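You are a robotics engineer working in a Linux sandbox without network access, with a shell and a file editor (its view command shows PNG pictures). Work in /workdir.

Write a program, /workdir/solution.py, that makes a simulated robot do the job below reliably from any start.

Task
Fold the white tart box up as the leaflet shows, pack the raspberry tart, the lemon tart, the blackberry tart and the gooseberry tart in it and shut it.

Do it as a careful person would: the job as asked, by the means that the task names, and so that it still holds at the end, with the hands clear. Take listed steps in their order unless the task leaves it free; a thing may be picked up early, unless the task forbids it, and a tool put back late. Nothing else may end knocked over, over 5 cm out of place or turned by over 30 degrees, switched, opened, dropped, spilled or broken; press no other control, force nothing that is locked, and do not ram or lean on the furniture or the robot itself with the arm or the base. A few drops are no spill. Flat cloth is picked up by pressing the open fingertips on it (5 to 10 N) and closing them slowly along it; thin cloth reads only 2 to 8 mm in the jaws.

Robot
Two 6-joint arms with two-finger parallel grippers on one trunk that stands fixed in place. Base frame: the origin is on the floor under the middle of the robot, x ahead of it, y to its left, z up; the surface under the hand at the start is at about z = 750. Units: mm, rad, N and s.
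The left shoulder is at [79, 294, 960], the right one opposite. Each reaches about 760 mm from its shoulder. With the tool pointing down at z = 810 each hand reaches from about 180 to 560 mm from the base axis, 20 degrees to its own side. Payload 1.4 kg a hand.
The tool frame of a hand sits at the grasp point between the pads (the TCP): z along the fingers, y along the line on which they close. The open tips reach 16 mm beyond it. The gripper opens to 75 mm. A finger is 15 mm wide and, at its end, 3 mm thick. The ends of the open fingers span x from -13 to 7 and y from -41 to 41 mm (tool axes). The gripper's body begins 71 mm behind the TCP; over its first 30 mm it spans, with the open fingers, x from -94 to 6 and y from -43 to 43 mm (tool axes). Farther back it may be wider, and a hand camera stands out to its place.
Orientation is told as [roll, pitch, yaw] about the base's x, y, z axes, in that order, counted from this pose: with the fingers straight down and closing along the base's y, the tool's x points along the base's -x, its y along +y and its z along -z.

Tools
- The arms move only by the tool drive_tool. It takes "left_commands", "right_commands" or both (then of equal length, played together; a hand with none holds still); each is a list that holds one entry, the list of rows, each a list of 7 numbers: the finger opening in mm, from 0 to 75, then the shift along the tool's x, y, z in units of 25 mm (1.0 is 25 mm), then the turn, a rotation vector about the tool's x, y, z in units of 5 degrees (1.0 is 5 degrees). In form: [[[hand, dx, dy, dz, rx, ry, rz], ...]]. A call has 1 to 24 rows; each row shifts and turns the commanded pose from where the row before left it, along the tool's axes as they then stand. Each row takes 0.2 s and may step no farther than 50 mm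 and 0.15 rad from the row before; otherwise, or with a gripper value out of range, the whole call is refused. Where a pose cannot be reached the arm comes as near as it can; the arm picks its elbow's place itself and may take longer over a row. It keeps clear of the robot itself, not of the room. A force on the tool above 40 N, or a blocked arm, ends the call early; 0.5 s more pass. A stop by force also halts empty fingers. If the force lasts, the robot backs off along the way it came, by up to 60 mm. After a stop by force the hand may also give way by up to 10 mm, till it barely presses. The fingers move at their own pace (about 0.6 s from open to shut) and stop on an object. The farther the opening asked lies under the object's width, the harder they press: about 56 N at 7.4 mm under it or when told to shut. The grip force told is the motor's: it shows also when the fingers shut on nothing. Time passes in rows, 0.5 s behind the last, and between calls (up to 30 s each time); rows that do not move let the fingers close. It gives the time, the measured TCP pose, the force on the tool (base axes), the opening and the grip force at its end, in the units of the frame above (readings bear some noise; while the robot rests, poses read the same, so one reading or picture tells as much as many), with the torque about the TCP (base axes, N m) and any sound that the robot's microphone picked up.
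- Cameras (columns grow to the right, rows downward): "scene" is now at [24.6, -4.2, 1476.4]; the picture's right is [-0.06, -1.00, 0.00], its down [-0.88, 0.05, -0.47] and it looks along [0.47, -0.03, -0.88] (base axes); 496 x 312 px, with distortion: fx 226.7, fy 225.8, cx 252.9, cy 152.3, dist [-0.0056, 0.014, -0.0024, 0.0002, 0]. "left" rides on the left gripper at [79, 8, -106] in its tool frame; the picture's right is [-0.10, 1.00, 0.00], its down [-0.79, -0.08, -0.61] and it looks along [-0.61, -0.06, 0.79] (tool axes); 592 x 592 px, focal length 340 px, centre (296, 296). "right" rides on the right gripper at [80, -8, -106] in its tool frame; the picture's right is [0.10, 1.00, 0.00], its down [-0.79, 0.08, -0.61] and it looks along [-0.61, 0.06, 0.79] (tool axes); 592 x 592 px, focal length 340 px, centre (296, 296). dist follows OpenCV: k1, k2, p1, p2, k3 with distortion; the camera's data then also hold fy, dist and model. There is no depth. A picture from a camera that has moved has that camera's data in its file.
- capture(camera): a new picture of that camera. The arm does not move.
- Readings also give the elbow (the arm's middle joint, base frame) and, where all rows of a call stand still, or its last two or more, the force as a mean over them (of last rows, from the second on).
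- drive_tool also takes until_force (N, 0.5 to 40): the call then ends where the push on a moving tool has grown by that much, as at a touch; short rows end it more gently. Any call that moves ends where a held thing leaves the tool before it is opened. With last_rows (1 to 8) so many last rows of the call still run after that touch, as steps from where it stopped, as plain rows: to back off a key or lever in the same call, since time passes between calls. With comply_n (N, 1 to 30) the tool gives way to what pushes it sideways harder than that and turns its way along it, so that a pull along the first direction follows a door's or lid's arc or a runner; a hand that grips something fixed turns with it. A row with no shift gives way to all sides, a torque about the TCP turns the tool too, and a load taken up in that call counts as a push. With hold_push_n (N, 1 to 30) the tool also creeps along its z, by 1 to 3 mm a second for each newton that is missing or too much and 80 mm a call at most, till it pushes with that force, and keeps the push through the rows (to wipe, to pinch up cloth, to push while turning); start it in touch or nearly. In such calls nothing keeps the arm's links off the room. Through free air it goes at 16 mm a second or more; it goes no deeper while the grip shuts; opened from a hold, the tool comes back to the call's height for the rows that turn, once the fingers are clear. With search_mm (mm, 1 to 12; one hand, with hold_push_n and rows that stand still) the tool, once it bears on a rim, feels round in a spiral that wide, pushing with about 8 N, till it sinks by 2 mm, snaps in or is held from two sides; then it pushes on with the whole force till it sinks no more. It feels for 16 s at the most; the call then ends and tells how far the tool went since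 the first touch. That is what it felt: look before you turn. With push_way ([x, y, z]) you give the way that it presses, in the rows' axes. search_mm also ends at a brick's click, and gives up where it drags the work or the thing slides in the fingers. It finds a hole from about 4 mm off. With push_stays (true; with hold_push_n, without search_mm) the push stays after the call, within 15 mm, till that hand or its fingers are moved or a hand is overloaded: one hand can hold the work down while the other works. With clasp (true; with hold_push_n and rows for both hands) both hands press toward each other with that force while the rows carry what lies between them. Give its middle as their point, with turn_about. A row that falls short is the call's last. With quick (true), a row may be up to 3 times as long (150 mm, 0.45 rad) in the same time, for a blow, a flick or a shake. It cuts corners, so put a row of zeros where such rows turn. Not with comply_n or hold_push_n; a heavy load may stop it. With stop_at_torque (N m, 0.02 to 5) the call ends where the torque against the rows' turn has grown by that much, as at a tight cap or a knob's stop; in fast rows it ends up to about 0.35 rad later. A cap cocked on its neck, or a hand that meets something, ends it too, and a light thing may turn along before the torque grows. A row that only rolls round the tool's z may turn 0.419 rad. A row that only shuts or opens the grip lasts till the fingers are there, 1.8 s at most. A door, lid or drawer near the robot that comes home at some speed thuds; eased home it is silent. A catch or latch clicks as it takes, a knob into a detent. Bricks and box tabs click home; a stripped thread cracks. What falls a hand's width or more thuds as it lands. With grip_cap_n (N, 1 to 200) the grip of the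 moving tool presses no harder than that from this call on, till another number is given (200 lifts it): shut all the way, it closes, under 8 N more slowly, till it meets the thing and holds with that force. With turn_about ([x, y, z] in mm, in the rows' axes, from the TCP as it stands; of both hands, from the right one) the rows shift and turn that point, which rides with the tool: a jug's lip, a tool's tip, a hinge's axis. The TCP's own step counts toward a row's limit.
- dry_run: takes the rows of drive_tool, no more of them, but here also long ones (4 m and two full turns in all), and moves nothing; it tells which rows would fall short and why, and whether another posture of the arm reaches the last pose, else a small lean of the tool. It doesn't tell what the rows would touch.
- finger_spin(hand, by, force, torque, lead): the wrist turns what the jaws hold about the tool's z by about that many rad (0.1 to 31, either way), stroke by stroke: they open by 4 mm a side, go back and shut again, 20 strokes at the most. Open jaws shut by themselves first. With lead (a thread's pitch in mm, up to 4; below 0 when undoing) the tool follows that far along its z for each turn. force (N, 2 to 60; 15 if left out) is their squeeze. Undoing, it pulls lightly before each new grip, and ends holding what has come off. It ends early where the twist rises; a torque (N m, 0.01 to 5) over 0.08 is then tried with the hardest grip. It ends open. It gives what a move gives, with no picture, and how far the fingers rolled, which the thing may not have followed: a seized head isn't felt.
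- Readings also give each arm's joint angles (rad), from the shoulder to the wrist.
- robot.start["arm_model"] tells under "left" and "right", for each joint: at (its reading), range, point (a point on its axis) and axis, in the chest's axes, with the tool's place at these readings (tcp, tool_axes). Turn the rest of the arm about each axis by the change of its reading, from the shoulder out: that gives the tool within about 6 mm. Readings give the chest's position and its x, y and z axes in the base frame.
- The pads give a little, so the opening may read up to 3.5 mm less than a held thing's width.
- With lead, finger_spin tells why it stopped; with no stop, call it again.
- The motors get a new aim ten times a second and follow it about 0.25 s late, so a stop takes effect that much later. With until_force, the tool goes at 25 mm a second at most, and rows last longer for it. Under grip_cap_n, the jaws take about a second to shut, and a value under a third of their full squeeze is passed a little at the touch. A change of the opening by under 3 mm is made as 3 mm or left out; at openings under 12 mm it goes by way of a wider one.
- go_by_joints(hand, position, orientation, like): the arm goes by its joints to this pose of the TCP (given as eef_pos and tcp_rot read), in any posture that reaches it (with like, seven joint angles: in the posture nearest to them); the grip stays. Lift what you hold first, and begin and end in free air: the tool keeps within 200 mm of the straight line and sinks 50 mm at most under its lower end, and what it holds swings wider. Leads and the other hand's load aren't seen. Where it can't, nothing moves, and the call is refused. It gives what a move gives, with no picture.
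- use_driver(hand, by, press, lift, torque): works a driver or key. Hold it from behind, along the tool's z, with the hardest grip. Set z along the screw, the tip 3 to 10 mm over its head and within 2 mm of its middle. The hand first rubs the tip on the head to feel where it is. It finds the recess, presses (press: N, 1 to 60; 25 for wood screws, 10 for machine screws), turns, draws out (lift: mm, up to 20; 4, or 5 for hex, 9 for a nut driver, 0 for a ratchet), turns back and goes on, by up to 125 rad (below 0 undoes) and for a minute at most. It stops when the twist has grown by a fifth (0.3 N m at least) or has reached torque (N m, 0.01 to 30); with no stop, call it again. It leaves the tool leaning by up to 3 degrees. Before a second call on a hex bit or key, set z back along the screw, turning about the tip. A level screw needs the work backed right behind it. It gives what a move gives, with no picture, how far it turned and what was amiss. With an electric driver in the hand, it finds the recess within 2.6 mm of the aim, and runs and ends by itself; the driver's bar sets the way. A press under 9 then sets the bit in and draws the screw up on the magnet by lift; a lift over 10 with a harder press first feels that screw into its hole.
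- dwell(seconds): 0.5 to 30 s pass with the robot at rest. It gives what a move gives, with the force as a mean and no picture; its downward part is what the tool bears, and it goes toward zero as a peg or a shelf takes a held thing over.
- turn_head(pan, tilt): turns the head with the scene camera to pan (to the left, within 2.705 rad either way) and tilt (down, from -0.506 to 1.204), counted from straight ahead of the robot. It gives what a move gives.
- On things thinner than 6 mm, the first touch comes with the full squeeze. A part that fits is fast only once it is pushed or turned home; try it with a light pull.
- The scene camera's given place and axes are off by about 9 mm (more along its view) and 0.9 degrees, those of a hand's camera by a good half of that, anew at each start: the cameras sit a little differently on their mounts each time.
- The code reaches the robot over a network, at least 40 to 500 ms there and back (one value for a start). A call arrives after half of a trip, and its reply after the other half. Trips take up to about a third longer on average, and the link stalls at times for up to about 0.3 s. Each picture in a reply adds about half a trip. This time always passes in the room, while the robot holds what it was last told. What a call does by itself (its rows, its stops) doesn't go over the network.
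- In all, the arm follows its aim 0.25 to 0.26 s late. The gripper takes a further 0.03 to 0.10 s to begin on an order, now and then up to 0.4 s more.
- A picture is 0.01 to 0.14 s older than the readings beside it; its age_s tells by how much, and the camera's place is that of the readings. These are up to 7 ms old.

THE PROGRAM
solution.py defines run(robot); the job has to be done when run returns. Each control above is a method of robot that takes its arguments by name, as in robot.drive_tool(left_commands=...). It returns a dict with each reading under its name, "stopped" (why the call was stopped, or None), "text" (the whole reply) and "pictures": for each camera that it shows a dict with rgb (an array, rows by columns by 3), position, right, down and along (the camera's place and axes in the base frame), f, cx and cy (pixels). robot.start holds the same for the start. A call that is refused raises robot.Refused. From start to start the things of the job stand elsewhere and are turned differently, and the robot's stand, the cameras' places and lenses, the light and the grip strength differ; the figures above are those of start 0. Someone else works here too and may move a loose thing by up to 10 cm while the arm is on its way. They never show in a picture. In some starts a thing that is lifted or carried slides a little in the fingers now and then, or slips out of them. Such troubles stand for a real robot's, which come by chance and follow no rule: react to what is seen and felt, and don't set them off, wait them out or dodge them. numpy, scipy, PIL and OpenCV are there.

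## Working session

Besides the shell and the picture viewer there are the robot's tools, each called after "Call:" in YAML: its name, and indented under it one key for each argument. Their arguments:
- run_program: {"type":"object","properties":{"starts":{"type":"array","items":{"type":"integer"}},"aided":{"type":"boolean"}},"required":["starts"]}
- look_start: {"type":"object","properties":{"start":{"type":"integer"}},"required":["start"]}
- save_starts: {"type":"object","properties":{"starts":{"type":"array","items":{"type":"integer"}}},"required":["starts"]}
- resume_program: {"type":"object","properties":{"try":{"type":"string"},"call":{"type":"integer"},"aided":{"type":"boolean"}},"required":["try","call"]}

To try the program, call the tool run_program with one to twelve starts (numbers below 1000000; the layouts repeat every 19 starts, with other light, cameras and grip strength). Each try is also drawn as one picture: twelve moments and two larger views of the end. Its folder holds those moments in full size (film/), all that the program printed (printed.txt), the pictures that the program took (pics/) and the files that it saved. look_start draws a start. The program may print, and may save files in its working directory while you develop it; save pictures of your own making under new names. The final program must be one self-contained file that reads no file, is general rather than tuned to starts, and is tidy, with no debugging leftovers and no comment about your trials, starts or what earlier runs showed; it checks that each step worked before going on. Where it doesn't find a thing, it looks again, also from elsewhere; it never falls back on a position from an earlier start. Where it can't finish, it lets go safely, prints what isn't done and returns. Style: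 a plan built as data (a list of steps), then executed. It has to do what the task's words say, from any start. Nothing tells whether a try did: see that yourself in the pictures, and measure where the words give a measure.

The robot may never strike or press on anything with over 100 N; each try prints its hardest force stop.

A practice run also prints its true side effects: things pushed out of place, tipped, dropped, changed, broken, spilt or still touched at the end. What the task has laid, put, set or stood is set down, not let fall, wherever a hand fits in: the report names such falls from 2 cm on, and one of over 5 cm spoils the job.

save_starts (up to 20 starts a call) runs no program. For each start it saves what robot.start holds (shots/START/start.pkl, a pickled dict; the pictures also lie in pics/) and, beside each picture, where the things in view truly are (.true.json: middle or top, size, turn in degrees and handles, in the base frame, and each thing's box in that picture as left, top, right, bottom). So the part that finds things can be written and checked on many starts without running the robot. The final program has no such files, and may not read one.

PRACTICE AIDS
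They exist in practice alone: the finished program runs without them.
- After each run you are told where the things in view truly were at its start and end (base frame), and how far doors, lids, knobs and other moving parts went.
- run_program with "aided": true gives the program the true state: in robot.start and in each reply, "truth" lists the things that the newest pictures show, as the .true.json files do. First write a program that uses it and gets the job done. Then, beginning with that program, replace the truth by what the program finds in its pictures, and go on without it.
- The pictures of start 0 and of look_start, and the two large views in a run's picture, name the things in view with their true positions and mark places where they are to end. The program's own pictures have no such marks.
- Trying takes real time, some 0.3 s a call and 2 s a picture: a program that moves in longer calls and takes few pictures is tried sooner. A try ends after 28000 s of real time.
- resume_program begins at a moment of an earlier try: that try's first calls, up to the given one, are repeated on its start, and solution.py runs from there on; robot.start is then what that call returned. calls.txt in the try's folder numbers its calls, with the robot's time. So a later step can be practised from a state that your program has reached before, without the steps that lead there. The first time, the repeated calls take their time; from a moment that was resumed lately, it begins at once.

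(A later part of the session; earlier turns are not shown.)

```bash
cd /workdir; cat fin/7_holds.py fin/9_plan.py devf.py b.py ld.py
```

```text
# ---------------------------------------------------------------- holding and placing the box

GRIP_DEPTH = 27
ON_TABLE = np.array([(x, y, 0) for x, y in oblong(-90, 90, -120, 120)])


class Grip:
    """A hold on a panel's faces: where along its crease, how far from it, the fingers' lean and which way round."""

    def __init__(self, name, along, depth, lean, flip):
        panel = PANELS[name]
        self.name, self.along, self.depth, self.lean, self.flip = name, along, depth, lean, flip
        self.tip = panel.hinge + panel.axis * along + panel.out * depth
        ahead, across = -panel.out * cos(lean) - panel.axis * sin(lean), EZ * flip
        self.rotation = np.c_[np.cross(across, ahead), across, ahead]

    def on(self, shape, width=0, press=0):
        return Pose(shape.point(self.name, self.tip), shape.places[self.name][0] @ self.rotation, width, -press * EZ)

    def around(self, shape, held, width):
        """Open jaws that stand as for the shape held, but with the panel as it is between them."""
        panel, pose = PANELS[self.name], self.on(held, width)
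        middle = shape.point(self.name, self.tip + panel.out * (panel.length - self.depth) / 2)
        return pose.but(shift=pose.rotation[:, 1] * ((middle - pose.tip) @ pose.rotation[:, 1]))


def grips(name, alongs, leans, depth=GRIP_DEPTH):
    return [Grip(name, along, depth, lean, flip) for along, lean, flip in product(alongs, leans, (1, -1))]


def blend(first, last, share):
    return Shape({name: first[name] + (last[name] - first[name]) * share for name in PANELS})


def grip_options(shape, candidates, stages, width, cost=0.0, hand="right"):
    """Ways to take a panel and lead it through the stages; each has the poses to come, to hold and to leave."""
    name = candidates[0].name
    paths = []
    for grip in candidates:
        around = grip.around(shape, stages[0], width)
        paths.append([around.back(55), around] + [grip.on(stage) for stage in stages] + [grip.on(stages[-1], 34).back(45)])
    balls = np.array([[pose.balls() for pose in path] for path in paths])
    coming = np.minimum(shape.gap(balls[:, :2]).min(1), shape.gap((balls[:, 0] + 2 * balls[:, 1]) / 3))
    holding = np.min([stage.gap(balls[:, 2 + i], family(name)) for i, stage in enumerate(stages)], 0)
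    return [Option(hand, cost + abs(grip.lean) % 90 / 25 + abs(grip.along) / 40 + max(0, 10 - before) + 2 * max(0, 3 - after),
                   path, (grip, stages))
            for grip, path, before, after in zip(candidates, paths, coming, holding) if before > 2 and after > -3]


def choose(rig, options, places=None):
    if not options:
        raise Trouble("there is no room for the hand")
    return options[rig.worth(places or [rig.box], options).min(0).argmax()]


def take(rig, option):
    """Takes hold of a panel, and checks that the card is in the jaws."""
    hand, (hover, around, held) = option.hand, option.poses[:3]
    rig.travel(hand, hover)
    rig.glance(hand, 25, 6)
    rig.go(hand, hover, around, speed=10)
    rig.go(hand, around.but(width=18), held, speed=5, rest=3, cap=200)
    if rig.reply[hand + "_gripper_force"] < 25:
        rig.go(hand, held.but(width=14), held, rest=4)
    if not 1.0 < rig.width(hand) < 6.0:
        raise Trouble(f"the {option.detail[0].name} is not in the jaws")
    rig.arms[hand].holding = True


def leave(rig, hand, pose, width=40):
    rig.go(hand, pose, speed=15)
    rig.arms[hand].holding = False
    rig.go(hand, pose.but(width=14), pose.but(width=width), pose.but(width=width), pose.but(width=width).back(55), speed=15)


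def lead(rig, hand, grip, first, last, step, press=0):
    """Turns the panel in the jaws from one shape of the card to another."""
    count = int(abs(last[grip.name] - first[grip.name]) / step) + 2
    rig.go(hand, *(grip.on(blend(first, last, share), press=press) for share in np.linspace(0, 1, count)), speed=15)


def between(first, last, share):
    return Frame(*(first.values + (last.values - first.values) * share))


def carry(rig, hand, place):
    """Slides the box to a place by the wall that is in the jaws."""
    if place.distance(rig.box) > 1:
        held = rig.goal(hand).but(push=np.zeros(3))
        path = [held.seen_from(rig.box, between(rig.box, place, share)) for share in np.linspace(0.2, 1, 5)]
        rig.go(hand, *path, speed=12, spin=3, rest=1)
        rig.box = place


def free_space(rig, places, ground):
    """How clear of other things the card lies at each place, and how far these points of it are on the table."""
    points = rig.shape.edges()[0][::3]
    balls = np.array([np.c_[place.world(points), np.zeros(len(points))] for place in places])
    depth = rig.room.depth[rig.room.cells(np.array([place.world(ground) for place in places]))].min(1)
    return np.min([rig.room.gap(balls) - 8, body_gap(balls), depth], 0)


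def best_place(rig, demands, hint, pull=0.02, ground=ON_TABLE):
    """A place for the box at which each list of options has a good one: where it is, or else near the hint."""
    if not all(demands):
        raise Trouble("there is no room for the hand")
    hint = Frame(*hint)
    places = [Frame(*(hint.values + change))
              for change in product(spread_of(120, 15), spread_of(175, 25), spread_of(40, 8))]
    halfway = free_space(rig, [between(rig.box, place, 0.5) for place in places], ON_TABLE)
    space = np.minimum(free_space(rig, places, ground), halfway + 8)
    losses = pull * np.array([place.distance(hint) for place in places]) + np.maximum(0, 12 - space) * np.where(space < 0, 3, 1)

    def worth(place):
        worths = [rig.worth([place], options).max() for options in demands]
        return min(worths) + 0.1 * (np.mean(worths) - min(worths))

    bound = min(AT_EASE - min(option.cost for option in options) for options in demands)
    off_table = max(0, -rig.room.depth[rig.room.cells(rig.box.world(ground))].min())
    best, top = rig.box, worth(rig.box) - pull * rig.box.distance(hint) - 3 * off_table + 5
    for i in np.argsort(losses)[:600]:
        if bound - losses[i] <= top:
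            break
        if (score := worth(places[i]) - losses[i]) > top:
            best, top = places[i], score
    return best


def side_options(rig, sides, leans=range(-40, 41, 20)):
    """Ways to take the box by a side wall that stands."""
    return [option for side in sides if rig.shape[side] > 30 for option in grip_options(
        rig.shape, grips(side, (-45, -20, 0, 20, 45), leans), [rig.shape.but({side: 90})], 56, abs(rig.shape[side] - 90) / 10)]


def let_side_go(rig, hand, grip):
    """Opens the jaws on a side wall while they follow it to where it springs."""
    upright = rig.shape.but({grip.name: 90})
    if rig.shape[grip.name] > 70:
        return leave(rig, hand, grip.on(rig.shape))
    rig.arms[hand].holding = False
    around = grip.around(rig.shape, upright, 50)
    rig.go(hand, around.but(shift=-EZ * grip.depth * (1 - sin(rig.shape[grip.name])) / 2), speed=6, rest=1)
    rig.go(hand, around.back(45), speed=15)


def bring(rig, place):
    """Moves the box to a place, with a new hold on the way if need be."""
    for _ in range(3):
        if place.distance(rig.box) < 20:
            return
        options = side_options(rig, SIDES)
        options += [option._replace(hand="left", cost=option.cost + 6) for option in options]
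        for share in (1, 0.65, 0.35):
            goal = between(rig.box, place, share)
            option = choose(rig, options, [rig.box, goal])
            if rig.comfort([rig.box, goal], [option]).min() > 4:
                break
        rig.park(OTHER[option.hand])
        take(rig, option)
        carry(rig, option.hand, goal)
        let_side_go(rig, option.hand, option.detail[0])
        rig.glance(option.hand, 40, 10)


def arrange(rig, demands, hint, pull=0.02, ground=ON_TABLE):
    bring(rig, best_place(rig, demands, hint, pull, ground))


def take_side_to(rig, options, hint, pull=0.02):
    """Takes a side wall and slides the box by it to where the option goes well; gives that option."""
    place = best_place(rig, [options], hint, pull)
    there = rig.worth([place], options)[0]
    here = rig.worth([rig.box], [option._replace(poses=option.poses[:3]) for option in options])[0]
    if np.minimum(here, there).max() < min(there.max() - 4, 8):
        bring(rig, place)
        here = rig.worth([rig.box], [option._replace(poses=option.poses[:3]) for option in options])[0]
    option = options[np.minimum(here, there).argmax()]
    rig.park(OTHER[option.hand])
    take(rig, option)
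    carry(rig, option.hand, place)
    return option


def arm_balls(rig, option):
    """The balls of an arm at each pose of an option."""
    arm, poses = rig.arms[option.hand], [pose.seen_from(WORLD, rig.box) for pose in option.poses]
    rotations = np.array([pose.rotation for pose in poses])
    q = arm.chain.postures(WORLD.world([pose.tip for pose in poses]) - rotations @ TIP, rotations)
    return arm.balls(q - arm.errors[:6], max(pose.width for pose in poses))


def beside(rig, options, busy, part=slice(None)):
    """The best option among those that stay clear of the other arm, which goes through the option busy."""
    theirs = arm_balls(rig, busy).reshape(-1, 4)
    gaps = [gap_between(arm_balls(rig, option)[part], theirs).min() - 25 for option in options]
    scores = np.min([rig.comfort([rig.box], options)[0], gaps, np.full(len(options), AT_EASE)], 0)
    return options[(scores - [option.cost for option in options]).argmax()]


def pin(rig, option, force):
    """Holds the card down with the finger tips."""
    hover, spot = option.poses
    if np.linalg.norm(rig.goal(option.hand).tip - spot.tip) > 12 or not rig.goal(option.hand).push.any():
        unpin(rig, option.hand)
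        rig.travel(option.hand, hover)
        rig.go(option.hand, spot.but(shift=15 * EZ), speed=15)
        rig.go(option.hand, spot, spot.but(push=-force * EZ), speed=6, rest=1)


def unpin(rig, hand, lift=45):
    if rig.goal(hand).push.any():
        pose = rig.goal(hand).but(push=np.zeros(3))
        rig.go(hand, pose, pose.but(shift=lift * EZ), speed=12)
# ---------------------------------------------------------------- the plan

# wanted: the least angles that creases must keep for the step to count; moved: the creases that it may leave anywhere.
Step = namedtuple("Step", "name action arguments wanted moved", defaults=[(), {}, ()])
EARS = ("far front ear", "far back ear", "near back ear", "near front ear")
PLAN = [
    Step("find the blank and the tarts", find_things),
    Step("learn the arms' errors", calibrate),
    Step("stand one side up", stand_sides, (1,), moved=SIDES),
    Step("stand the other side up", stand_sides, (2,), moved=SIDES),
    Step("turn the four ears in", fold_ears, (EARS,), dict.fromkeys(EARS, 60)),
    Step("raise the front wall", tip_box, ("front wall", 78, 96, 35, (390, -275, 5)), {"front wall": 24}),
    Step("lock the inner wall", hem, moved=("front wall", "wall top", "inner wall")),
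    Step("raise the back wall", tip_box, ("back wall", 90, 90, 30, (380, -100, -10)), {"back wall": 18}),
    Step("fold the flap in", fold_flap, ("flap", 95, (410, -170, 12)), {"flap": 40}),
    Step("start the near wing", fold_flap, ("near wing", 105, (410, -170, 12)), {"near wing": 40}),
    Step("fold the near wing in", fold_flap, ("near wing", 158, (420, -110, -40)), {"near wing": 78}),
    Step("start the far wing", fold_flap, ("far wing", 105, (420, -110, -40)), {"far wing": 40}),
    Step("fold the far wing in", fold_flap, ("far wing", 158, (420, -110, -40)), {"far wing": 78}),
    *(Step(f"pack the {name} tart", pack, (name,)) for name in FILLINGS),
    Step("shut the lid", shut_lid, (), {"back wall": 80, "lid": 84}),
]


def let_go(rig):
    """Opens both hands where they are and draws them back into free air."""
    for hand, arm in rig.arms.items():
        arm.holding = False
        with suppress(Trouble):
            pose = rig.goal(hand).but(push=np.zeros(3))
            if rig.shape.gap(pose.balls()) < 30 or pose.tip[2] < 60:
                wide = pose.but(width=max(pose.width, 60))
                rig.go(hand, pose.but(width=max(pose.width, 14)), wide, rest=3, cap=200)
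                rig.go(hand, wide.back(45), wide.back(45).but(shift=25 * EZ), speed=10)


def recover(rig, step):
    """Lets go and finds out how things stand."""
    let_go(rig)
    if rig.tints:
        unsure = {name: (-14 if name in EARS else 0, 102) for name in (*step.wanted, *step.moved)}
        rig.survey(unsure)
        rig.inspect(unsure, 20, 6)


def carry_out(rig, step):
    """Tries a step until it is seen to have worked; says whether it has."""
    for _ in range(4):
        try:
            step.action(rig, *step.arguments)
        except Trouble as trouble:
            print(f"{step.name}: {trouble}")
            with suppress(Trouble):
                recover(rig, step)
            if not step.wanted:
                continue
        if all(rig.shape[name] >= least for name, least in step.wanted.items()):
            return True
    return False


def run(robot):
    rig = Rig(robot)
    for i, step in enumerate(PLAN):
        if not carry_out(rig, step):
            let_go(rig)
            print("Not done:", "; ".join(rest.name for rest in PLAN[i:]))
            break
    else:
        print("The box is folded, packed and shut.")
    with suppress(Trouble):
        rig.park(*HANDS)
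# ===== DEV HOOKS (not part of the final program)
import pickle, io, base64, builtins, time, traceback
builtins.DEVG = globals(); RESUME = None; UPTO = 99; DEV = {'n': 0, 'A': {}, 'B': None, 'T': {}, 'step': 0}
np.set_printoptions(linewidth=200, suppress=True, precision=1)
SHORT = {'right side': 'NS', 'left side': 'FS', 'right front ear': 'NFe', 'left front ear': 'FFe', 'right back ear': 'NBe', 'left back ear': 'FBe',
         'front wall': 'FW', 'wall top': 'WT', 'inner wall': 'IW', 'back wall': 'BW', 'lid': 'LID', 'right lid wing': 'NW', 'left lid wing': 'FWg', 'lid flap': 'FL'}
MINE = {'NS': 'near side', 'FS': 'far side', 'NFe': 'near front ear', 'FFe': 'far front ear', 'NBe': 'near back ear', 'FBe': 'far back ear', 'FW': 'front wall', 'WT': 'wall top', 'IW': 'inner wall', 'BW': 'back wall', 'LID': 'lid', 'NW': 'near wing', 'FWg': 'far wing', 'FL': 'flap'}
INV = {v: k for k, v in MINE.items()}
def say(*a):
    with open('log.txt', 'a') as f: print(*a, file=f)
def I(v): return str(np.round(v).astype(int).tolist()).replace(' ', '')
def learn(r):
    for t in r.get('truth', []):
        n = t['name']
        if n == 'white tart box': DEV['B'] = t
        elif 'now' in t and n[15:] in SHORT: DEV['A'][SHORT[n[15:]]] = t['now']
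        elif n.endswith(' tart') or 'sheet' in n: DEV['T'][n.split()[0]] = t
def tframe():
    b = DEV['B']; return b and Frame(b['centre'][0], b['centre'][1], b['yaw'] % 360 - 180)
def tstate():
    b = DEV['B']
    return (f"B{I(tframe().values)}" + (f"z{b['centre'][2]:.0f}" if b['centre'][2] > 753 else '') + ' ' + ' '.join(f"{k}{v:.0f}" for k, v in sorted(DEV['A'].items()) if abs(v) >= 1.5)) if b else ''
def dump(o):
    with open('rec.pkl', 'ab') as f: pickle.dump(o, f)
_call = Rig.call
def call(self, control, **kw):
    _call(self, control, **kw); DEV['n'] += 1; r = self.reply; learn(r)
    dump(dict(n=DEV['n'], control=control, r={k: v for k, v in r.items() if k != 'pictures'}))
    extra = [l for l in r['text'].split('\n') if 'heard' in l or 'out of reach' in l]
    if r['stopped'] or extra: say(f"!#{DEV['n']}", (r['stopped'] or '')[:110], *extra)
    if control == 'dwell': say(f" #{DEV['n']} dwell", tstate())
Rig.call = call
_go = Rig.go
def go(self, hand, *a, **kw):
    try: _go(self, hand, *a, **kw)
    finally:
        r = self.reply; g, w = self.goal(hand), self.where(hand)
        say(f" #{DEV['n']} {hand[0]} g{I(g.tip)} e{I(w.tip - g.tip)} w{w.width:.1f} G{r[hand + '_gripper_force']:.0f} F{I(np.array(r[hand + '_contact_force']) @ self.box.rotation)}", tstate())
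Rig.go = go
Rig.note_gap = lambda self, hand, gap: gap < 10 and say('! travel gap', hand, round(gap))
_view = Rig.view
def view(self, camera):
    v = _view(self, camera); DEV['view'] = v
    dump(dict(n=DEV['n'], control='view', camera=camera, png=cv2.imencode('.png', v.rgb)[1], focal=v.focal, centre=v.centre, pose=v.pose, hidden=np.packbits(v.hidden), backed=np.packbits(v.backed),
              usual=self.tints.get(camera), box=self.box.values, angles=self.shape.angles, B=DEV['B'], A=dict(DEV['A']), T=dict(DEV['T']), step=DEV['step']))
    return v
Rig.view = view
_locate = locate
def locate(views, box, shape, reach, swing, unsure):
    dump(dict(n=DEV['n'], control='locate', args=(reach, swing, unsure)))
    try: f = _locate(views, box, shape, reach, swing, unsure)
    except Trouble: say(f"? #{DEV['n']} locate failed r{reach}", tstate()); raise
    t = tframe()
    say(f"= #{DEV['n']} {'scene' if views[0].size[0] < 500 else 'hand'} r{reach} share{f.shares[0]:.2f} len{f.lengths[0]:.0f} moved{I(f.box.values - box.values)}", f"err{I(f.box.values - t.values)} cam{I(f.poses[0][0] - views[0].pose[0])}" if t else I(f.box.values),
        *[f"{INV[k]}={f.shape[k]:.0f}/{DEV['A'].get(INV[k], -99):.0f}" for k in INV if k in unsure or (t and abs(f.shape[k] - DEV['A'].get(INV[k], f.shape[k])) > 6)])
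    return f
locate.__globals__['locate'] = locate
def traced(name, text):
    f = globals()[name]
    def g(*a, **k):
        t = time.process_time(); o = f(*a, **k); t = time.process_time() - t
        say(f"* {name}", text(o, *a, **k), f"{t:.0f}s" if t > 3 else ''); return o
    globals()[name] = g
def otext(rig, o):
    d = o.detail; d = d[0] if isinstance(d, tuple) else d; d = getattr(d, 'grip', d)
    return f"{o.hand} comfort{rig.comfort([rig.box], [o])[0, 0]:.0f} cost{o.cost:.0f} " + (f"{d.name} al{d.along:.0f} lean{d.lean:.0f} f{d.flip}" if isinstance(d, Grip) else f"z{I(o.poses[-1].rotation[:, 2] * 100)} x{I(o.poses[-1].rotation[:, 0] * 100)} at{I(o.poses[-1].tip)}")
traced('choose', lambda o, rig, *a: otext(rig, o))
traced('take_side_to', lambda o, rig, *a: otext(rig, o))
traced('best_route', lambda o, rig, *a: otext(rig, o))
traced('beside', lambda o, rig, options, busy, part=slice(None): otext(rig, o) + f" gap{gap_between(arm_balls(rig, o)[part], arm_balls(rig, busy).reshape(-1, 4)).min():.0f}")
traced('best_place', lambda o, rig, demands, hint, *a: f"{I(rig.box.values)}->{I(o.values)} hint{hint} worth{I([rig.worth([o], d).max() for d in demands])} space{free_space(rig, [o], ON_TABLE)[0]:.0f}")
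traced('fit_errors', lambda o, arms, guess: f"moved{I(o.values - guess.values)} " + (f"err{(o.values - tframe().values).round(1)} " if DEV['B'] else '') + ' '.join(f"{a.hand} n{len(a.sightings)} rms{np.sqrt(np.mean(a.misfits(a.errors, o)[15:] ** 2)):.1f} tips{a.tips is not None}" for a in arms))
traced('find_tarts', lambda o, rig, v: ' '.join(f"{k[0]}{I(p[:2] - DEV['T'][k]['centre'][:2]) if k in DEV['T'] else I(p[:2])}" for k, p in rig.tarts.items()) + f" sheet{rig.sheet is not None and I(rig.sheet[:2])}")
traced('spot_tart', lambda o, rig, hand, name, near, reach: f"{name} moved{I((o - near)[:2])} " + (f"err{I(rig.box.world(o)[:2] - DEV['T'][name]['centre'][:2])} inbox{I(tframe().local(DEV['T'][name]['centre']))}" if name in DEV['T'] else ''))
class _P(pickle.Pickler):
    def persistent_id(s, o): return 'robot' if o is DEV.get('robot') else None
    def reducer_override(s, o):
        if isinstance(o, type) and globals().get(o.__name__) is o and o.__module__ == __name__: return eval, (f"__import__('builtins').DEVG['{o.__name__}']",)
        return NotImplemented
def checkpoint(rig, i):
    import zlib
    r = copy(rig); r.reply = {k: v for k, v in rig.reply.items() if k != 'pictures'}; r.last_views = {}
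    for h, v in rig.last_views.items():
        v = copy(v); v.rgb = v.tint = v.tone = None; v.dark = v.backed = v.hidden; r.last_views[h] = v
    f = io.BytesIO(); _P(f).dump((r, {k: v for k, v in DEV.items() if k not in ('robot', 'view')}))
    open(f"ck_{i:02d}_{DEV['n']}.pkl", 'wb').write(zlib.compress(f.getvalue()))
_carry_out = carry_out
def carry_out(rig, step):
    i = DEV['step'] = PLAN0.index(step); checkpoint(rig, i); say(f"== {i} {step.name} #{DEV['n']} t{rig.reply['t']:.0f}", tstate())
    return _carry_out(rig, step)
_print = print
def print(*a, **k):
    if 'file' not in k: say('!!', *a)
    _print(*a, **k)
_run, _Rig, PLAN0 = run, Rig, list(PLAN)
def run(robot):
    import zlib
    DEV['robot'] = robot; learn(robot.start); g = globals(); first = 0
    if RESUME:
        class U(pickle.Unpickler):
            def persistent_load(s, pid): return robot
        rig, d = U(io.BytesIO(zlib.decompress(base64.b64decode(RESUME)))).load(); DEV.update(d); first = d['step']
    else: rig = Rig(robot)
    PLAN[:] = PLAN0[first:UPTO]; g['Rig'] = lambda r: rig
    try: _run(robot)
    except Exception: say('!! CRASH', traceback.format_exc()[-900:])
    finally: g['Rig'] = _Rig
    if UPTO < len(PLAN0): DEV['step'] = UPTO; checkpoint(rig, UPTO)
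    say(f"== end #{DEV['n']} t{rig.reply['t']:.0f}", tstate())
"""b.py [final] [upto=N] [RUN STEP]: builds solution.py from fin/ (+ dev hooks, + checkpoint)"""
import sys,glob,base64
A=sys.argv[1:]; s='\n\n'.join(open(f).read() for f in sorted(glob.glob('fin/[0-9]*.py')))
if 'final' not in A:
    s+='\n\n'+open('devf.py').read()
    for a in [a for a in A if '=' in a]: s+=f"\nUPTO={a[5:]}\n"; A.remove(a)
    if A:
        f=sorted(glob.glob(f'runs/{A[0]}*/ck_{int(A[1]):02d}_*.pkl'))[-1]; print(f)
        s+=f"\nRESUME={base64.b64encode(open(f,'rb').read())!r}\n"
open('solution.py','w').write(s); compile(s,'s','exec')
import glob,pickle,json,time,sys
for f in sorted(glob.glob('/workdir/fin/[0-9]*.py')): exec(compile(open(f).read(),f,'exec'))
np.set_printoptions(linewidth=200,suppress=True,precision=1)
def start_of(s): return pickle.load(open(f'/workdir/shots/{s}/start.pkl','rb'))
def truth_of(s): return {t['name']:t for cam in ('right','left','scene') for t in json.load(open(f'/workdir/shots/{s}/pics/000_{cam}.true.json'))['things']}
def mont(t,n,f='/workdir/v/a.png'):
    t=t+[t[0]*0]*(-len(t)%n); cv2.imwrite(f,np.vstack([np.hstack(t[i:i+n]) for i in range(0,len(t),n)]))
```

```bash
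cd /workdir; sed -n 1,300p fin/8_steps.py
```

```text
# ---------------------------------------------------------------- getting ready


def find_tarts(rig, view):
    """Finds the tarts that are not packed yet in the head's picture."""
    near_things = distance_transform_edt(~rig.room.things) < 3
    discs = find_discs(view, np.array([420, 0]), 450, TABLE + 21, lambda points: near_things[rig.room.cells(points)])
    if discs and rig.sheet is None:
        rig.sheet = max((disc[1] for disc in discs), key=lambda middle: sum(
            score for score, other, _ in discs if np.linalg.norm(other - middle) < 135))
    if rig.sheet is not None:
        rig.sheet = rig.room.sort_things(rig.sheet)
        discs = [(score - 0.15 * (np.linalg.norm((middle - rig.sheet)[:2]) > 100), middle, tint) for score, middle, tint in discs]
    rig.tarts = name_tarts(discs, [name for name in FILLINGS if name not in rig.packed])


def find_things(rig):
    """Finds the flat blank, the table and the tarts."""
    rig.park(*HANDS)
    for pan, swing in ((-0.1, 60), (-0.35, 180), (0.15, 180)):
        rig.call("turn_head", pan=pan, tilt=1.1)
        rig.room = rig.eye = rig.sheet = None
        with suppress(Trouble):
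            find_tarts(rig, rig.survey(reach=260, swing=swing))
            if len(rig.tarts) == len(FILLINGS):
                return
    raise Trouble("the blank and the four tarts are not all to be seen")


def viewpoints(rig, hand):
    """Six poses, all turned differently, from which a hand's camera sees the flat blank."""
    chance, foot = np.random.default_rng(1), rig.box.local(rig.arms[hand].chain.points[0])
    for spin in np.linspace(-80, 80, 6):
        options = []
        for x, y, lean, pitch, roll, slant, far in chance.uniform((-70, -170, 0, -10, -20, 17, 190),
                                                                 (70, 150, 25, 15, 20, 40, 320), (60, 7)):
            facing = np.degrees(np.arctan2(y - foot[1], x - foot[0]))
            rotation = attitude(facing, lean) @ DOWN @ about(EZ, spin) @ about(EX, roll) @ attitude(0, pitch)
            tip = np.array([x, y, 0]) - rotation @ (far * np.array([-sin(slant), 0, cos(slant)]) + [79, 0, -122])
            if tip[2] > 55:
                options.append(Option(hand, far / 100, [Pose(tip, rotation, 75)]))
        best = options[(np.minimum(rig.comfort([rig.box], options, 35)[0], 30) - [one.cost for one in options]).argmax()]
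        yield best.poses[0]


def calibrate(rig):
    """Learns where the hands and cameras truly are, from pictures of the flat blank."""
    rig.eye = None
    rig.survey()
    guess = rig.box
    for hand in HANDS[::-1]:
        arm, pictures = rig.arms[hand], []
        arm.sightings, tints = [], []
        for pose in viewpoints(rig, hand):
            rig.travel(hand, pose)
            view = rig.view(hand)
            pictures.append(view.rgb)
            view.spread = np.repeat([0.05, 12.0], 3)
            fit = align(view, guess, rig.shape, 60, 12)
            view.pose, view.spread = fit.poses[0], np.repeat([0.1, 30.0], 3)
            fit = Fit([view], fit.box, rig.shape, [0.01] * 3, {}).refine(4, 2, 2)
            if fit.shares[0] > 0.75 and fit.lengths[0] > 250:
                arm.add_sighting(arm.joints(rig.reply), fit)
                tints.append((view.wood, view.white))
        pixels = find_finger_tips(pictures)
        arm.tips = None if pixels is None else ((view.focal, view.centre), pixels, rig.width(hand))
        rig.park(hand)
        if len(arm.sightings) < 3:
            raise Trouble(f"the {hand} hand has seen too little of the blank")
        rig.tints[hand] = np.median(tints, 0)
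    view = rig.survey()
    if rig.box.distance(guess) > 8:
        raise Trouble("the blank has moved")
    rig.box = fit_errors(list(rig.arms.values()), guess)
    view.spread = np.repeat([0.02, 12.0], 3)
    rig.eye = Fit([view], rig.box, rig.shape, [0.01] * 3, {}).refine(30, 20, 12, 7, 4, 4).poses[0]
    find_tarts(rig, rig.survey(reach=10, swing=2))


# ---------------------------------------------------------------- the sides


class Pinch:
    """A hand over a flat side wall, with one finger on the base and the other beyond the wall's edge."""

    def __init__(self, grip):
        panel = PANELS[grip.name]
        self.grip, self.out, self.axis, self.length = grip, panel.out, panel.axis, panel.length
        self.hinge = panel.hinge + panel.axis * grip.along + EZ * CARD / 2
        self.rotation = grip.on(Shape({grip.name: 90})).rotation

    def pose(self, inside, roll, width, height=0, press=0, jaws=None):
        """The inner tip stands so far inside the crease, and the hand is rolled about it."""
        tilt = about(self.axis, roll)
        return Pose(self.hinge - inside * self.out + height * EZ + tilt @ self.out * width / 2, tilt @ self.rotation,
                    width if jaws is None else jaws, -press * EZ)

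    def span(self, inside, angle, overlap):
        """Roll and opening for the wall at this angle, with its edge so far up the outer finger."""
        x, z = inside + self.length * cos(angle), self.length * sin(angle)
        width = np.sqrt(x * x + z * z - overlap * overlap)
        return np.degrees(np.arctan2(z, x) - np.arctan2(overlap, width)), width

    def biting(self, angle, overlap, width=None, out=0, jaws=0):
        """The upright hand with the wall's edge so far up its outer finger."""
        width = overlap / np.tan(np.radians(angle)) + CARD / sin(angle) if width is None else width
        edge = self.hinge + self.out * (self.length * cos(angle) + CARD / 2 * sin(angle))
        return Pose(edge + self.out * (out - width / 2) + EZ * (self.length * sin(angle) - CARD - overlap), self.rotation, jaws)


def pinch_options(rig, sides):
    options = []
    for side in sides:
        for grip in grips(side, (-45, -22, 0, 22, 45), (-12, 0, 12)):
            pinch = Pinch(grip)
            poses = [pinch.pose(20, 0, 75, 30), pinch.pose(20, -2, 75), pinch.pose(14, 34, 58),
                     grip.around(Shape({side: 50}), Shape({side: 90}), 50).back(45)]
            if min(rig.shape.but({side: 0}).gap(pose.balls()[8:], family(side)) for pose in poses) > 3:
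                cost = abs(grip.along) / 10 + abs(grip.lean) / 2
                options += [Option(hand, cost + (hand == "left") * 2, poses, pinch) for hand in HANDS]
    return options


def nick(rig, hand, pinch, angle):
    """Pinches a wall by its edge and rolls the hand, so that the crease keeps a first bend."""
    flat, press = angle < 5, 14
    roll, overlap, squeeze = (-2.2, 0, 13) if flat else (-0.5, pinch.length * sin(angle) + 0.5, 8)
    top = 38 + 1.2 * angle
    rig.go(hand, pinch.pose(20, roll, 75, 6), speed=6, rest=2)
    rig.glance(hand, 12, 3)
    rig.go(hand, pinch.pose(20, roll, 75, 5), rest=1)
    rig.settle(hand)
    rig.go(hand, pinch.pose(20, roll, 75), pinch.pose(20, roll, 75, press=press), speed=3, rest=1)
    closing = [pinch.pose(20 + flat * (width - 75) / 4, roll, width, press=press) for width in (72, 69, *range(68, 59, -1))]
    rig.go(hand, *closing[:2], speed=99, cap=200)
    rig.go(hand, *(pose.but(width=0) for pose in closing[2:]), speed=99, rest=2, cap=squeeze)
    width = rig.width(hand)
    inside = width - pinch.length * cos(angle)
    if inside > 5:
        path = [pinch.pose(inside, early, width, 0, press, 0) for early in np.arange(roll, 3, 0.6)]
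        path += [pinch.pose(inside, *pinch.span(inside, now, overlap), 0, press, 0) for now in np.arange(angle + 6, top + 1, 2)]
        rig.go(hand, *path, speed=99, rest=20)
        roll = pinch.span(inside, top, overlap)[0]
    inside = max(inside, 5)
    rig.go(hand, pinch.pose(inside, roll, 75, press=press), speed=99, rest=1, cap=200)
    rig.go(hand, pinch.pose(inside, roll, 75), pinch.pose(inside, roll, 75, 8), pinch.pose(inside, 0, 75, 8),
           pinch.pose(20, 0, 75, 30), spin=5)
    rig.shape = rig.shape.but({pinch.grip.name: rest_after(top)})


def bite(rig, hand, pinch, angle):
    """Shuts the upright jaws on a wall that stands up a little, which draws it upright between them."""
    overlap, grip = pinch.length * sin(angle) - 4, pinch.grip
    width = overlap / np.tan(np.radians(angle)) + CARD / sin(angle)
    rig.go(hand, pinch.biting(angle, overlap, 75, 10, 75), speed=5, rest=1)
    rig.go(hand, pinch.biting(angle, overlap, width + 6, 3, width + 6), speed=4, rest=2, cap=200)
    angles = [angle, angle, *np.arange(angle, 88.1, 2 if angle < 30 else 4)]
    rig.go(hand, *(pinch.biting(now, overlap) for now in angles), speed=99)
    rig.pause(4)
    rig.shape = rig.shape.but({grip.name: 50 if rig.width(hand) > 1 else angle})
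    let_side_go(rig, hand, Grip(grip.name, grip.along, pinch.length - overlap, grip.lean, grip.flip))


def raise_side(rig, sides):
    """Brings the handiest of these side walls a stage further up."""
    options = pinch_options(rig, sides)
    if max(rig.shape[side] for side in SIDES) > 35:
        ground = np.r_[ON_TABLE * [1, 0.8, 1], [PANELS[sides[0]].out * 150]]
        arrange(rig, [options], (385, -225, -10), ground=ground)
    for i, option in enumerate(options):
        pinch = option.detail
        depth = rig.room.depth[rig.room.cells(rig.box.world(pinch.hinge + 57 * pinch.out))]
        options[i] = option._replace(cost=option.cost + 2 * max(0, 5 - depth) - rig.shape[pinch.grip.name])
    hand, _, poses, pinch = choose(rig, options)
    side = pinch.grip.name
    rig.park(OTHER[hand])
    rig.travel(hand, poses[0])
    rig.sight(hand)
    (bite if rig.shape[side] > 14.5 else nick)(rig, hand, pinch, rig.shape[side])
    rig.inspect({side: (0, 64)})


def fold_side(rig, side):
    """Folds a side wall far over, so that it springs back upright."""
    stages = [rig.shape.but({side: angle}) for angle in (90, 120, 150, 88)]
    options = grip_options(rig.shape, grips(side, (-45, -20, 0, 20, 45), range(-40, 41, 10), 28), stages, 56)
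    option = take_side_to(rig, options, (385, -230, -10) if side == "far side" else (360, -215, -20))
    hand, grip = option.hand, option.detail[0]
    lead(rig, hand, grip, stages[0], stages[2], 4, press=4)
    rig.pause(8)
    lead(rig, hand, grip, stages[2], stages[3], 7, press=2)
    leave(rig, hand, grip.on(stages[3]))
    rig.shape = rig.shape.but({side: 87} | dict.fromkeys(family(side)[1:], -14))
    rig.inspect({side: (44, 100)})


def stand_sides(rig, count):
    """Works on the side walls until so many of them stand."""
    for _ in range(8):
        low = sorted((side for side in SIDES if rig.shape[side] < 80), key=lambda side: -rig.shape[side])
        if len(low) <= len(SIDES) - count:
            return
        if rig.shape[low[0]] > 35:
            fold_side(rig, low[0])
        else:
            raise_side(rig, low)
    raise Trouble("the side wall does not stay up")


def ear_options(rig, ear):
    side = PANELS[ear].parent
    along = 8 * PANELS[ear].axis @ PANELS[side].out
    stages = [rig.shape.but({side: 90, ear: angle}) for angle in (max(0, rig.shape[ear]), 45, 90, 140, 80)]
    return grip_options(rig.shape, grips(ear, (along,), (90 * np.sign(along),), 32), stages, 50)


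def fold_ears(rig, ears):
    """Turns the ears in while the left hand keeps the blank from spinning."""
    ears = [ear for ear in ears if rig.shape[ear] < 60]
    pins = []
    for x, heading, lean in product((-55, 0, 55), range(45, 151, 15), (30, 48)):
        spot = Pose((x, 174, 4.5), about(EZ, heading) @ about(EY, lean) @ attitude(270))
        pins.append(Option("left", abs(x) / 30, [spot.but(shift=40 * EZ), spot]))
    arrange(rig, [ear_options(rig, ear) for ear in ears] + [pins], (390, -260, 0))
    pinned = None
    for ear in ears:
        option = choose(rig, ear_options(rig, ear))
        grip, stages = option.detail
        spot = beside(rig, [one._replace(cost=-6) if one.poses is pinned else one for one in pins], option)
        if spot.poses is not pinned:
            rig.park("right")
            unpin(rig, "left")
            pin(rig, spot, 8)
            pinned = spot.poses
        take(rig, option)
        lead(rig, "right", grip, stages[0], stages[3], 5.5)
        rig.pause(7)
        lead(rig, "right", grip, stages[3], stages[4], 6)
        leave(rig, "right", grip.on(stages[4]), 30)
        rig.shape = rig.shape.but({ear: 82})
    unpin(rig, "left")
    rig.inspect(dict.fromkeys(ears, (-14, 90)))


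# ---------------------------------------------------------------- the front and back walls


def tip_box(rig, wall, top, side_angle, rest, hint):
    """Creases a wall by tipping the box onto it against the table."""
    panel, options = PANELS[wall], []
    held = rig.shape.but({"near side": side_angle})
    for option in side_options(rig, ["near side"], range(-50, 51, 10)):
        first = option.detail[0].on(held)
        path = [Pose(panel.hinge + tilt @ (first.tip - panel.hinge), tilt @ first.rotation, 0, -EZ * min(6, 2.4 + angle / 4))
                for angle in np.linspace(0, top, top // 5 + 1) for tilt in [about(panel.axis, -angle)]]
        if Shape({}).gap(path[-1].balls()) > 4:
            options.append(option._replace(poses=option.poses[:3] + path[3::3] + path[-1:], detail=(option.detail[0], path)))
    hand, _, _, (grip, path) = take_side_to(rig, options, hint, 0.04)
    rig.go(hand, path[0], spin=3)
    rig.go(hand, *path[:len(path) // 2], spin=4, speed=10)
    rig.go(hand, *path[len(path) // 2:], spin=4, speed=10)
    rig.pause(8)
    rig.go(hand, *path[::-1], spin=5, speed=15)
    leave(rig, hand, grip.on(rig.shape))
    rig.shape = rig.shape.but({wall: rest})
    rig.inspect({wall: (0, 60)})


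def on_inner_wall(wall, top, inner, depth, slope, width, force, down=0):
    """The left hand's upper finger on the outside of the inner wall, with the three front creases at these angles."""
    shape = Shape({"front wall": wall, "wall top": top, "inner wall": inner})
    spot = shape.point("inner wall", (0, PANELS["inner wall"].hinge[1] + depth, -0.5 if width else -2))
    tilt = about(EX, -slope)
    return Pose(spot + tilt @ EY * width / 2, tilt @ attitude(0, 22), width, force * shape.places["inner wall"][0][:, 2] - down * EZ)


def hem(rig):
    """Turns the wall top and the inner wall over the ears and pinches them down until the tabs click."""
    wall = rig.shape["front wall"]
    soften = [on_inner_wall(*row) for row in (
        (wall - 10, 0, 0, 22, 50, 0, 0), (wall + 8, 1, 1, 24, 50, 0, 1), (68, 3, 3, 28, 50, 0, 2), (90, 6, 5, 30, 50, 0, 2),
        (90, 32, 10, 30, 45, 0, 2), (88, 58, 12, 28, 40, 0, 2), (80, 80, 10, 26, 35, 0, 0, 4), (65, 95, 7, 26, 35, 0, 0, 5),
        (50, 106, 4, 26, 35, 0, 0, 6), (38, 114, 2, 26, 35, 0, 0, 6))]
    close = [on_inner_wall(*row) for row in (
        (38, 58, 2, 32, 35, 30, 0), (60, 70, 3, 32, 35, 40, 1), (78, 80, 5, 32, 30, 55, 2), (86, 90, 10, 32, 25, 60, 4),
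        (88, 90, 30, 32, 20, 60, 5), (90, 90, 55, 32, 10, 50, 5, 1.5), (90, 90, 75, 32, 0, 36, 5, 1.5),
        (90, 90, 90, 32, -3, 26, 5, 1.5))]
    pinched = close[-1].but(tip=(0, 88, 18), width=12, push=np.zeros(3))
    approach = [soften[0].but(shift=(0, 35, 60)), soften[0].but(shift=(0, 30, 12))]
    work = Option("left", 0, approach + soften + close + [pinched, pinched.but(shift=70 * EZ)])
    spots = [Pose((0, -45, CARD), about(EX, lean) @ attitude(yaw)) for yaw in range(0, 360, 45) for lean in (0, 15, 30)]
    pins = [Option("right", np.degrees(np.arccos(-spot.rotation[2, 2])) / 5, [spot.but(shift=75 * EZ), spot]) for spot in spots]
    arrange(rig, [[work], pins], (380, -185, -10), 0.08)
    rig.park("left")
    pin(rig, beside(rig, pins, work), 12)
    rig.travel("left", approach[0])
    rig.glance("left")
    rig.go("left", approach[1], soften[0], speed=8)
    for pose in soften[1:]:
        rig.go("left", pose, speed=4, cap=200)
```

```bash
cd /workdir; sed -n 301,580p fin/8_steps.py
```

```text
    rig.pause(7)
    free = soften[-1].but(push=np.zeros(3))
    rig.go("left", free, free.but(shift=(0, 15, 25)), free.but(shift=(0, 45, 40)), speed=6)
    rig.go("left", close[0].but(shift=(0, 10, 25)), close[0], speed=8)
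    rig.heard = ""
    for pose in close[1:]:
        rig.go("left", pose, speed=4)
    rig.pause(2)
    rig.go("left", pinched, speed=2)
    rig.go("left", pinched.but(width=0), rest=4)
    rig.pause(2)
    for squeeze in (25, 15, 10, 7, 5):
        rig.go("left", pinched.but(width=0), rest=5, cap=squeeze)
    rig.go("left", pinched.but(width=16), rest=2, cap=200)
    rig.go("left", pinched.but(width=60), rest=2)
    rig.go("left", pinched.but(width=60, shift=80 * EZ), speed=12)
    unpin(rig, "right", 80)
    if "click" not in rig.heard:
        raise Trouble("the tabs have not clicked")
    rig.shape = rig.shape.but({"front wall": 90, "wall top": 81, "inner wall": 99, "far front ear": 90, "near front ear": 90}
                              | dict.fromkeys(SIDES, 89))


# ---------------------------------------------------------------- the lid's wings and flap


def fold_flap(rig, name, top, hint):
    """Takes a wing or the flap by its faces and turns it to the angle top."""
    shape, options = rig.shape, []
    toward_flap = np.sign(PANELS[name].axis @ -EY)
    alongs = [toward_flap * along for along in (-30, -5, 20, 40)] if toward_flap else (-45, 0, 45)
    candidates = grips(name, alongs, range(-60, 61, 12), 18 if top < 130 else 25)
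    for ahead, raised in product((0, 15, 30), (-8, 0, 15, 30)):
        first = shape.but({name: shape[name] + ahead})
        last = shape.but({name: top, "back wall": shape["back wall"] + raised})
        stages = [first, blend(first, last, 0.5), last, shape.but({name: max(rest_after(top), first[name])})]
        options += grip_options(shape, candidates, stages, 72, ahead / 8 + abs(raised) / 6)
    arrange(rig, [options], hint)
    option = choose(rig, options)
    grip, stages = option.detail
    rig.park("left")
    take(rig, option)
    lead(rig, "right", grip, stages[0], stages[2], 5)
    rig.pause(8)
    lead(rig, "right", grip, stages[2], stages[3], 7)
    leave(rig, "right", grip.on(stages[3]), 30)
    rig.shape = rig.shape.but({name: rest_after(top)})
    rig.inspect({"back wall": (shape["back wall"] - 8, shape["back wall"] + 8), name: (0, 110)})


# ---------------------------------------------------------------- the tarts

SLOTS = {"raspberry": (35, -38), "lemon": (-35, -38), "blackberry": (35, 32), "gooseberry": (-35, 32)}
TART_LEANS = (0, 10, 20, 28, 36)
RIM, TART_GRIP = 21.5, 4


def at_tart(middle, yaw, lean, width):
    """The fingers on both sides of a tart's rim."""
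    rotation = attitude(yaw, lean)
    return Pose(np.r_[middle[:2], RIM] + rotation @ [3, 0, 10], rotation, width)


def tart_options(rig, middle, others, width):
    """Ways to stand round a tart, clear of the card and of the other tarts; the details are the leans."""
    choices = list(product(range(0, 360, 15), TART_LEANS))
    poses = [at_tart(middle, yaw, lean, width) for yaw, lean in choices]
    balls = np.array([pose.balls() for pose in poses])
    gaps = np.minimum(rig.shape.gap(balls + [0, 0, 5, 0]), rig.shape.gap(balls + [0, 0, 25, 0]))
    for other in others:
        beside_it = np.maximum(np.linalg.norm(balls[..., :2] - other[:2], axis=-1) - TART_RADIUS, 0)
        gaps = np.minimum(gaps, (np.hypot(beside_it, np.maximum(balls[..., 2] - RIM - 2, 0)) - balls[..., 3]).min(-1))
    return [Option(hand, max(0, 9 - gap) + lean / 10, [pose.but(shift=62 * EZ), pose], lean)
            for (_, lean), pose, gap in zip(choices, poses, gaps) for hand in HANDS if gap > 1]


def pick_options(rig, name):
    """Ways to take a tart where it is, each with all that speaks against it."""
    middle = rig.box.local(rig.tarts[name])
    options = tart_options(rig, middle, [rig.box.local(rig.tarts[other]) for other in rig.tarts if other != name], 74)
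    if not options:
        raise Trouble(f"there is no room round the {name} tart")
    outward = middle - rig.box.local(rig.sheet)
    outward /= np.linalg.norm(outward[:2])
    high = rig.comfort([rig.box], [option._replace(poses=option.poses[:1]) for option in options], 5)[0]
    comfort = np.minimum(high, rig.comfort([rig.box], options, -30)[0])
    return [option._replace(cost=option.cost + AT_EASE - min(room, AT_EASE)
                            + 6 * abs(np.prod(outward @ option.poses[1].rotation @ [[0, 1], [1, 0], [0, 0]])))
            for option, room in zip(options, comfort)]


def place_options(rig, name, picks):
    """Ways to set a tart in its place, each burdened with the best way to take it with that hand and lean."""
    earlier = [np.array(SLOTS[other]) for other in list(SLOTS)[:list(SLOTS).index(name)]]
    burden = {}
    for option in sorted(picks, key=lambda option: -option.cost):
        burden[option.hand, option.detail] = option.cost
    return [option._replace(cost=option.cost + burden[option.hand, option.detail])
            for option in tart_options(rig, np.array(SLOTS[name]), earlier, 66)
            if burden.get((option.hand, option.detail), np.inf) < 30]


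def route(pick, place):
    """The way of a tart: low over the table, and just over the wall near the box."""
    poses = []
    for share in np.linspace(0, 1, 12):
        pose = pick.toward(place, share)
        outside = np.abs(pose.tip[:2]).max() - 140
        poses.append(pose.but(width=0, shift=EZ * np.clip(62 - 0.8 * outside, 28, 62)))
    return poses


def best_route(rig, name):
    picks = pick_options(rig, name)
    places = place_options(rig, name, picks)
    if not places:
        raise Trouble(f"the {name} tart is out of reach")
    options = []
    for i in np.argsort(-rig.worth([rig.box], places)[0])[:12]:
        place = places[i]
        alike = sorted((pick for pick in picks if (pick.hand, pick.detail) == (place.hand, place.detail)),
                       key=lambda pick: pick.cost)[:8]
        for pick in alike:
            turning = np.linalg.norm(rotvec(pick.poses[1].rotation.T @ place.poses[1].rotation))
            options.append(Option(place.hand, place.cost + pick.cost - alike[0].cost + turning,
                                  route(pick.poses[1], place.poses[1]) + place.poses[1:], (pick.poses[1], place.poses[1])))
    return options[(np.minimum(rig.comfort([rig.box], options, -20)[0], AT_EASE) - [one.cost for one in options]).argmax()]


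def spot_tart(rig, hand, name, near, reach):
    """Where a hand's camera sees this tart, in the box frame as that hand has it."""
    view, offset = rig.view(hand), rig.arms[hand].offset
    discs = find_discs(view, rig.box.world(near) - offset, reach, TABLE + RIM - offset[2], lambda points: True)
    discs = [disc for disc in discs if min(FILLINGS, key=lambda kind: colour_miss(disc[2], kind)) == name
             or colour_miss(disc[2], name) < 0.2]
    if not discs:
        raise Trouble(f"the {name} tart is not where it should be")
    return rig.box.local(discs[0][1] + offset)


def pack(rig, name):
    """Takes a tart gently by its rim and sets it in its place in the box."""
    rig.park(*HANDS)
    find_tarts(rig, rig.survey(reach=25, swing=6))
    if name not in rig.tarts:
        raise Trouble(f"the {name} tart is not to be seen")
    demands = {other: place_options(rig, other, pick_options(rig, other)) for other in rig.tarts}
    if not demands[name] or rig.worth([rig.box], demands[name]).max() < 8:
        arrange(rig, [options for options in demands.values() if options], (380, -130, 0), 0.01)
    hand, _, _, (pick, place) = best_route(rig, name)
    middle = rig.box.local(rig.tarts[name])
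    rig.park(OTHER[hand])
    rig.travel(hand, pick.but(shift=70 * EZ))
    for height, reach in ((45, 35), (0, 12)):
        seen = spot_tart(rig, hand, name, middle, reach)
        pick, middle = pick.but(shift=(seen - middle) * [1, 1, 0]), seen
        rig.go(hand, pick.but(shift=max(height, 22) * EZ), speed=10, rest=1)
    rig.settle(hand)
    rig.go(hand, pick, speed=6, rest=1)
    rig.settle(hand, EZ)
    rig.go(hand, pick.but(width=62), rest=1, cap=TART_GRIP)
    rig.go(hand, pick.but(width=0), rest=10)
    if not 44 < rig.width(hand) < 57:
        raise Trouble(f"the {name} tart is not in the jaws")
    rig.arms[hand].holding = True
    way, down = route(pick, place), pick
    try:
        rig.go(hand, way[0], speed=7)
        rig.go(hand, *way, speed=20, spin=5)
        down = place
        rig.glance(hand, 15, 4)
        rig.go(hand, place.but(width=0, shift=62 * EZ), speed=6, rest=1)
        rig.settle(hand)
        rig.go(hand, place.but(width=0, shift=10 * EZ), speed=8)
    finally:
        if rig.width(hand) > 40:
            set_down(rig, hand, down)
    seen = spot_tart(rig, hand, name, np.r_[SLOTS[name], RIM], 25)
    if np.abs(seen[:2] - (0, -4)).max() > 47:
        raise Trouble(f"the {name} tart is too near the wall")
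    rig.packed[name] = seen


def set_down(rig, hand, pose):
    """Lowers the tart in the jaws to this pose, lets it go and rises."""
    above = max(rig.goal(hand).tip[2] - pose.tip[2], 0)
    rig.go(hand, pose.but(width=0, shift=above * EZ), pose.but(width=0, shift=6 * EZ), speed=10)
    rig.settle(hand)
    rig.go(hand, pose.but(width=0), speed=3, rest=2)
    rig.arms[hand].holding = False
    rig.go(hand, pose.but(width=66), rest=5)
    rig.go(hand, pose.but(width=66, shift=62 * EZ), speed=10, cap=200)


# ---------------------------------------------------------------- the lid


def slanted(slope, sideways, yaw):
    """A hand whose fingers point down and by slope toward the box's front."""
    return about(EX, slope) @ about(EY, -sideways) @ attitude(yaw)


def lid_options(rig):
    """Ways for a finger tip to raise the lid from behind and bring it over until the wings are between the sides."""
    wall, lid = rig.shape["back wall"], max(rig.shape["lid"], 0)
    rows = [(wall - 8, 0, 152, 0), (wall + 10, 3, 160, 0.1), (65, 8, 160, 0.3), (90, 12, 152, 0.5), (91, 30, 135, 0.6),
            (91, 48, 120, 0.7), (91, 62, 122, 0.8)]
    stages = [rig.shape.but({"back wall": back, "lid": max(over, lid)}) for back, over, _, _ in rows]
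    options = []
    for yaw, first, middle, sideways in product(range(0, 360, 45), (60, 70), (30, 45), (0, 25, 40)):
        slopes = np.interp([row[3] for row in rows], (0, 0.5, 1), (first, middle, 30))
        poses = [Pose(stage.point("lid", (0, PANELS["lid"].hinge[1] - row[2], -2)), slanted(slope, sideways, yaw))
                 for stage, row, slope in zip(stages, rows, slopes)]
        gap = min(stage.gap(pose.but(shift=-4 * stage.places["lid"][0][:, 2]).balls()) for stage, pose in zip(stages, poses))
        if gap > -4:
            options.append(Option("right", (70 - first + 45 - middle) / 10, [poses[0].back(50)] + poses))
    return options


def stop_options(rig, hand, spot, slopes, way_in):
    """Ways to stand two finger tips against a wall from outside, so that the box cannot slide."""
    options = []
    for slope, sideways, yaw in product(slopes, (-20, 0, 20), (90, 270)):
        pose = Pose(spot, slanted(slope, sideways, yaw), 50)
        if pose.balls()[4:, 2:].dot([1, -1]).min() > 10:
            options.append(Option(hand, abs(sideways) / 5 + abs(slope - slopes[0]) / 10,
                                  [pose.but(shift=shift) for shift in way_in] + [pose]))
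    return options


def tuck_options():
    """Ways for the lower finger to land on the flap, push it behind the front wall and take the lid down."""
    options = []
    for sideways, yaw in product((-30, -15, 0, 15, 30, 45), (0, 180)):
        poses = [Pose((0, y, z) - about(EX, -25) @ EY * 22.5, slanted(-25, sideways, yaw), 45)
                 for y, z in ((95, 150), (95, 77), (88, 77), (81, 77), (75, 77), (77, 58), (80, 105))]
        options.append(Option("left", abs(sideways) / 5, poses))
    return options


def shut_lid(rig):
    """Brings the lid over, guides its flap in behind the front wall and presses it down level."""
    lids, tucks = lid_options(rig), tuck_options()
    fronts = stop_options(rig, "left", (0, 96, 34), (-55, -45), [(0, 15, 30)])
    backs = stop_options(rig, "right", (0, -97, 38), (25, 35, 45), [(0, -25, 30), (0, -10, 0)])
    arrange(rig, [lids, tucks, fronts, backs], (420, -140, 0), 0.06)
    tuck = choose(rig, tucks)
    lid = beside(rig, lids, tuck._replace(poses=tuck.poses[:2]), slice(-1, None))
    front, back = beside(rig, fronts, lid), beside(rig, backs, tuck)
    rig.park("right")
    rig.travel("left", front.poses[0])
    rig.glance("left")
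    rig.go("left", *front.poses, speed=6)
    rig.travel("right", lid.poses[0])
    rig.go("right", lid.poses[1], speed=10)
    rig.go("right", *lid.poses[2:5], speed=8, spin=4)
    rig.go("right", *lid.poses[5:], speed=8, spin=4)
    rig.shape = rig.shape.but({"back wall": 90, "lid": 62})
    rig.go("left", front.poses[-1].but(shift=(0, 45, 20)))
    rig.travel("left", tuck.poses[0])
    rig.go("left", tuck.poses[1], speed=8, rest=2)
    rig.shape = rig.shape.but({"lid": 75})
    rig.go("right", lid.poses[-1].but(shift=(0, -30, 30)))
    rig.travel("right", back.poses[0])
    rig.go("right", *back.poses[1:], speed=8)
    for pose in tuck.poses[2:5]:
        rig.go("left", pose.but(push=-3 * EY), speed=4, rest=2)
    rig.go("left", tuck.poses[5], speed=6, rest=2)
    rig.go("right", *back.poses[::-1], speed=8)
    rig.go("left", tuck.poses[6], speed=6)
    press = tuck.poses[6].but(tip=(0, 62, 95), width=0)
    rig.go("left", press, rest=2)
    rig.go("left", press.but(tip=(0, 62, 52)), speed=5, rest=2)
    rig.go("left", press.but(tip=(0, 62, 52), push=-3 * EZ), rest=6)
    rig.go("left", press.but(tip=(0, 62, 65)), speed=5)
    rig.go("left", press.but(tip=(0, 90, 130)))
    rig.shape = rig.shape.but({"back wall": 88, "lid": 92, "flap": 92, "near wing": 90, "far wing": 90})
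    rig.inspect({"lid": (20, 96), "back wall": (40, 92)})
```

```bash
cd /workdir; python3 b.py upto=2; cat lg; ls runs | tail -3
```

```text
#!/bin/bash
d=$(ls -d /workdir/runs/${2}* | tail -1); echo $d; tail -n ${1:-60} $d/log.txt | grep -vE "${V:-^$}" | sed -E "${S:-s/ M\[[^ ]*//; s/ r\[[^ ]*//; s/ G[0-9]+//; s/ tip\[[^v]*//; s/ tilt\[.*\]//; s/\.[0-9]([],])/\1/g}" | cut -c1-${W:-150}; tail -1 $d/printed.txt 2>/dev/null | cut -c1-200
080_start14
081_start14
082_start14
```

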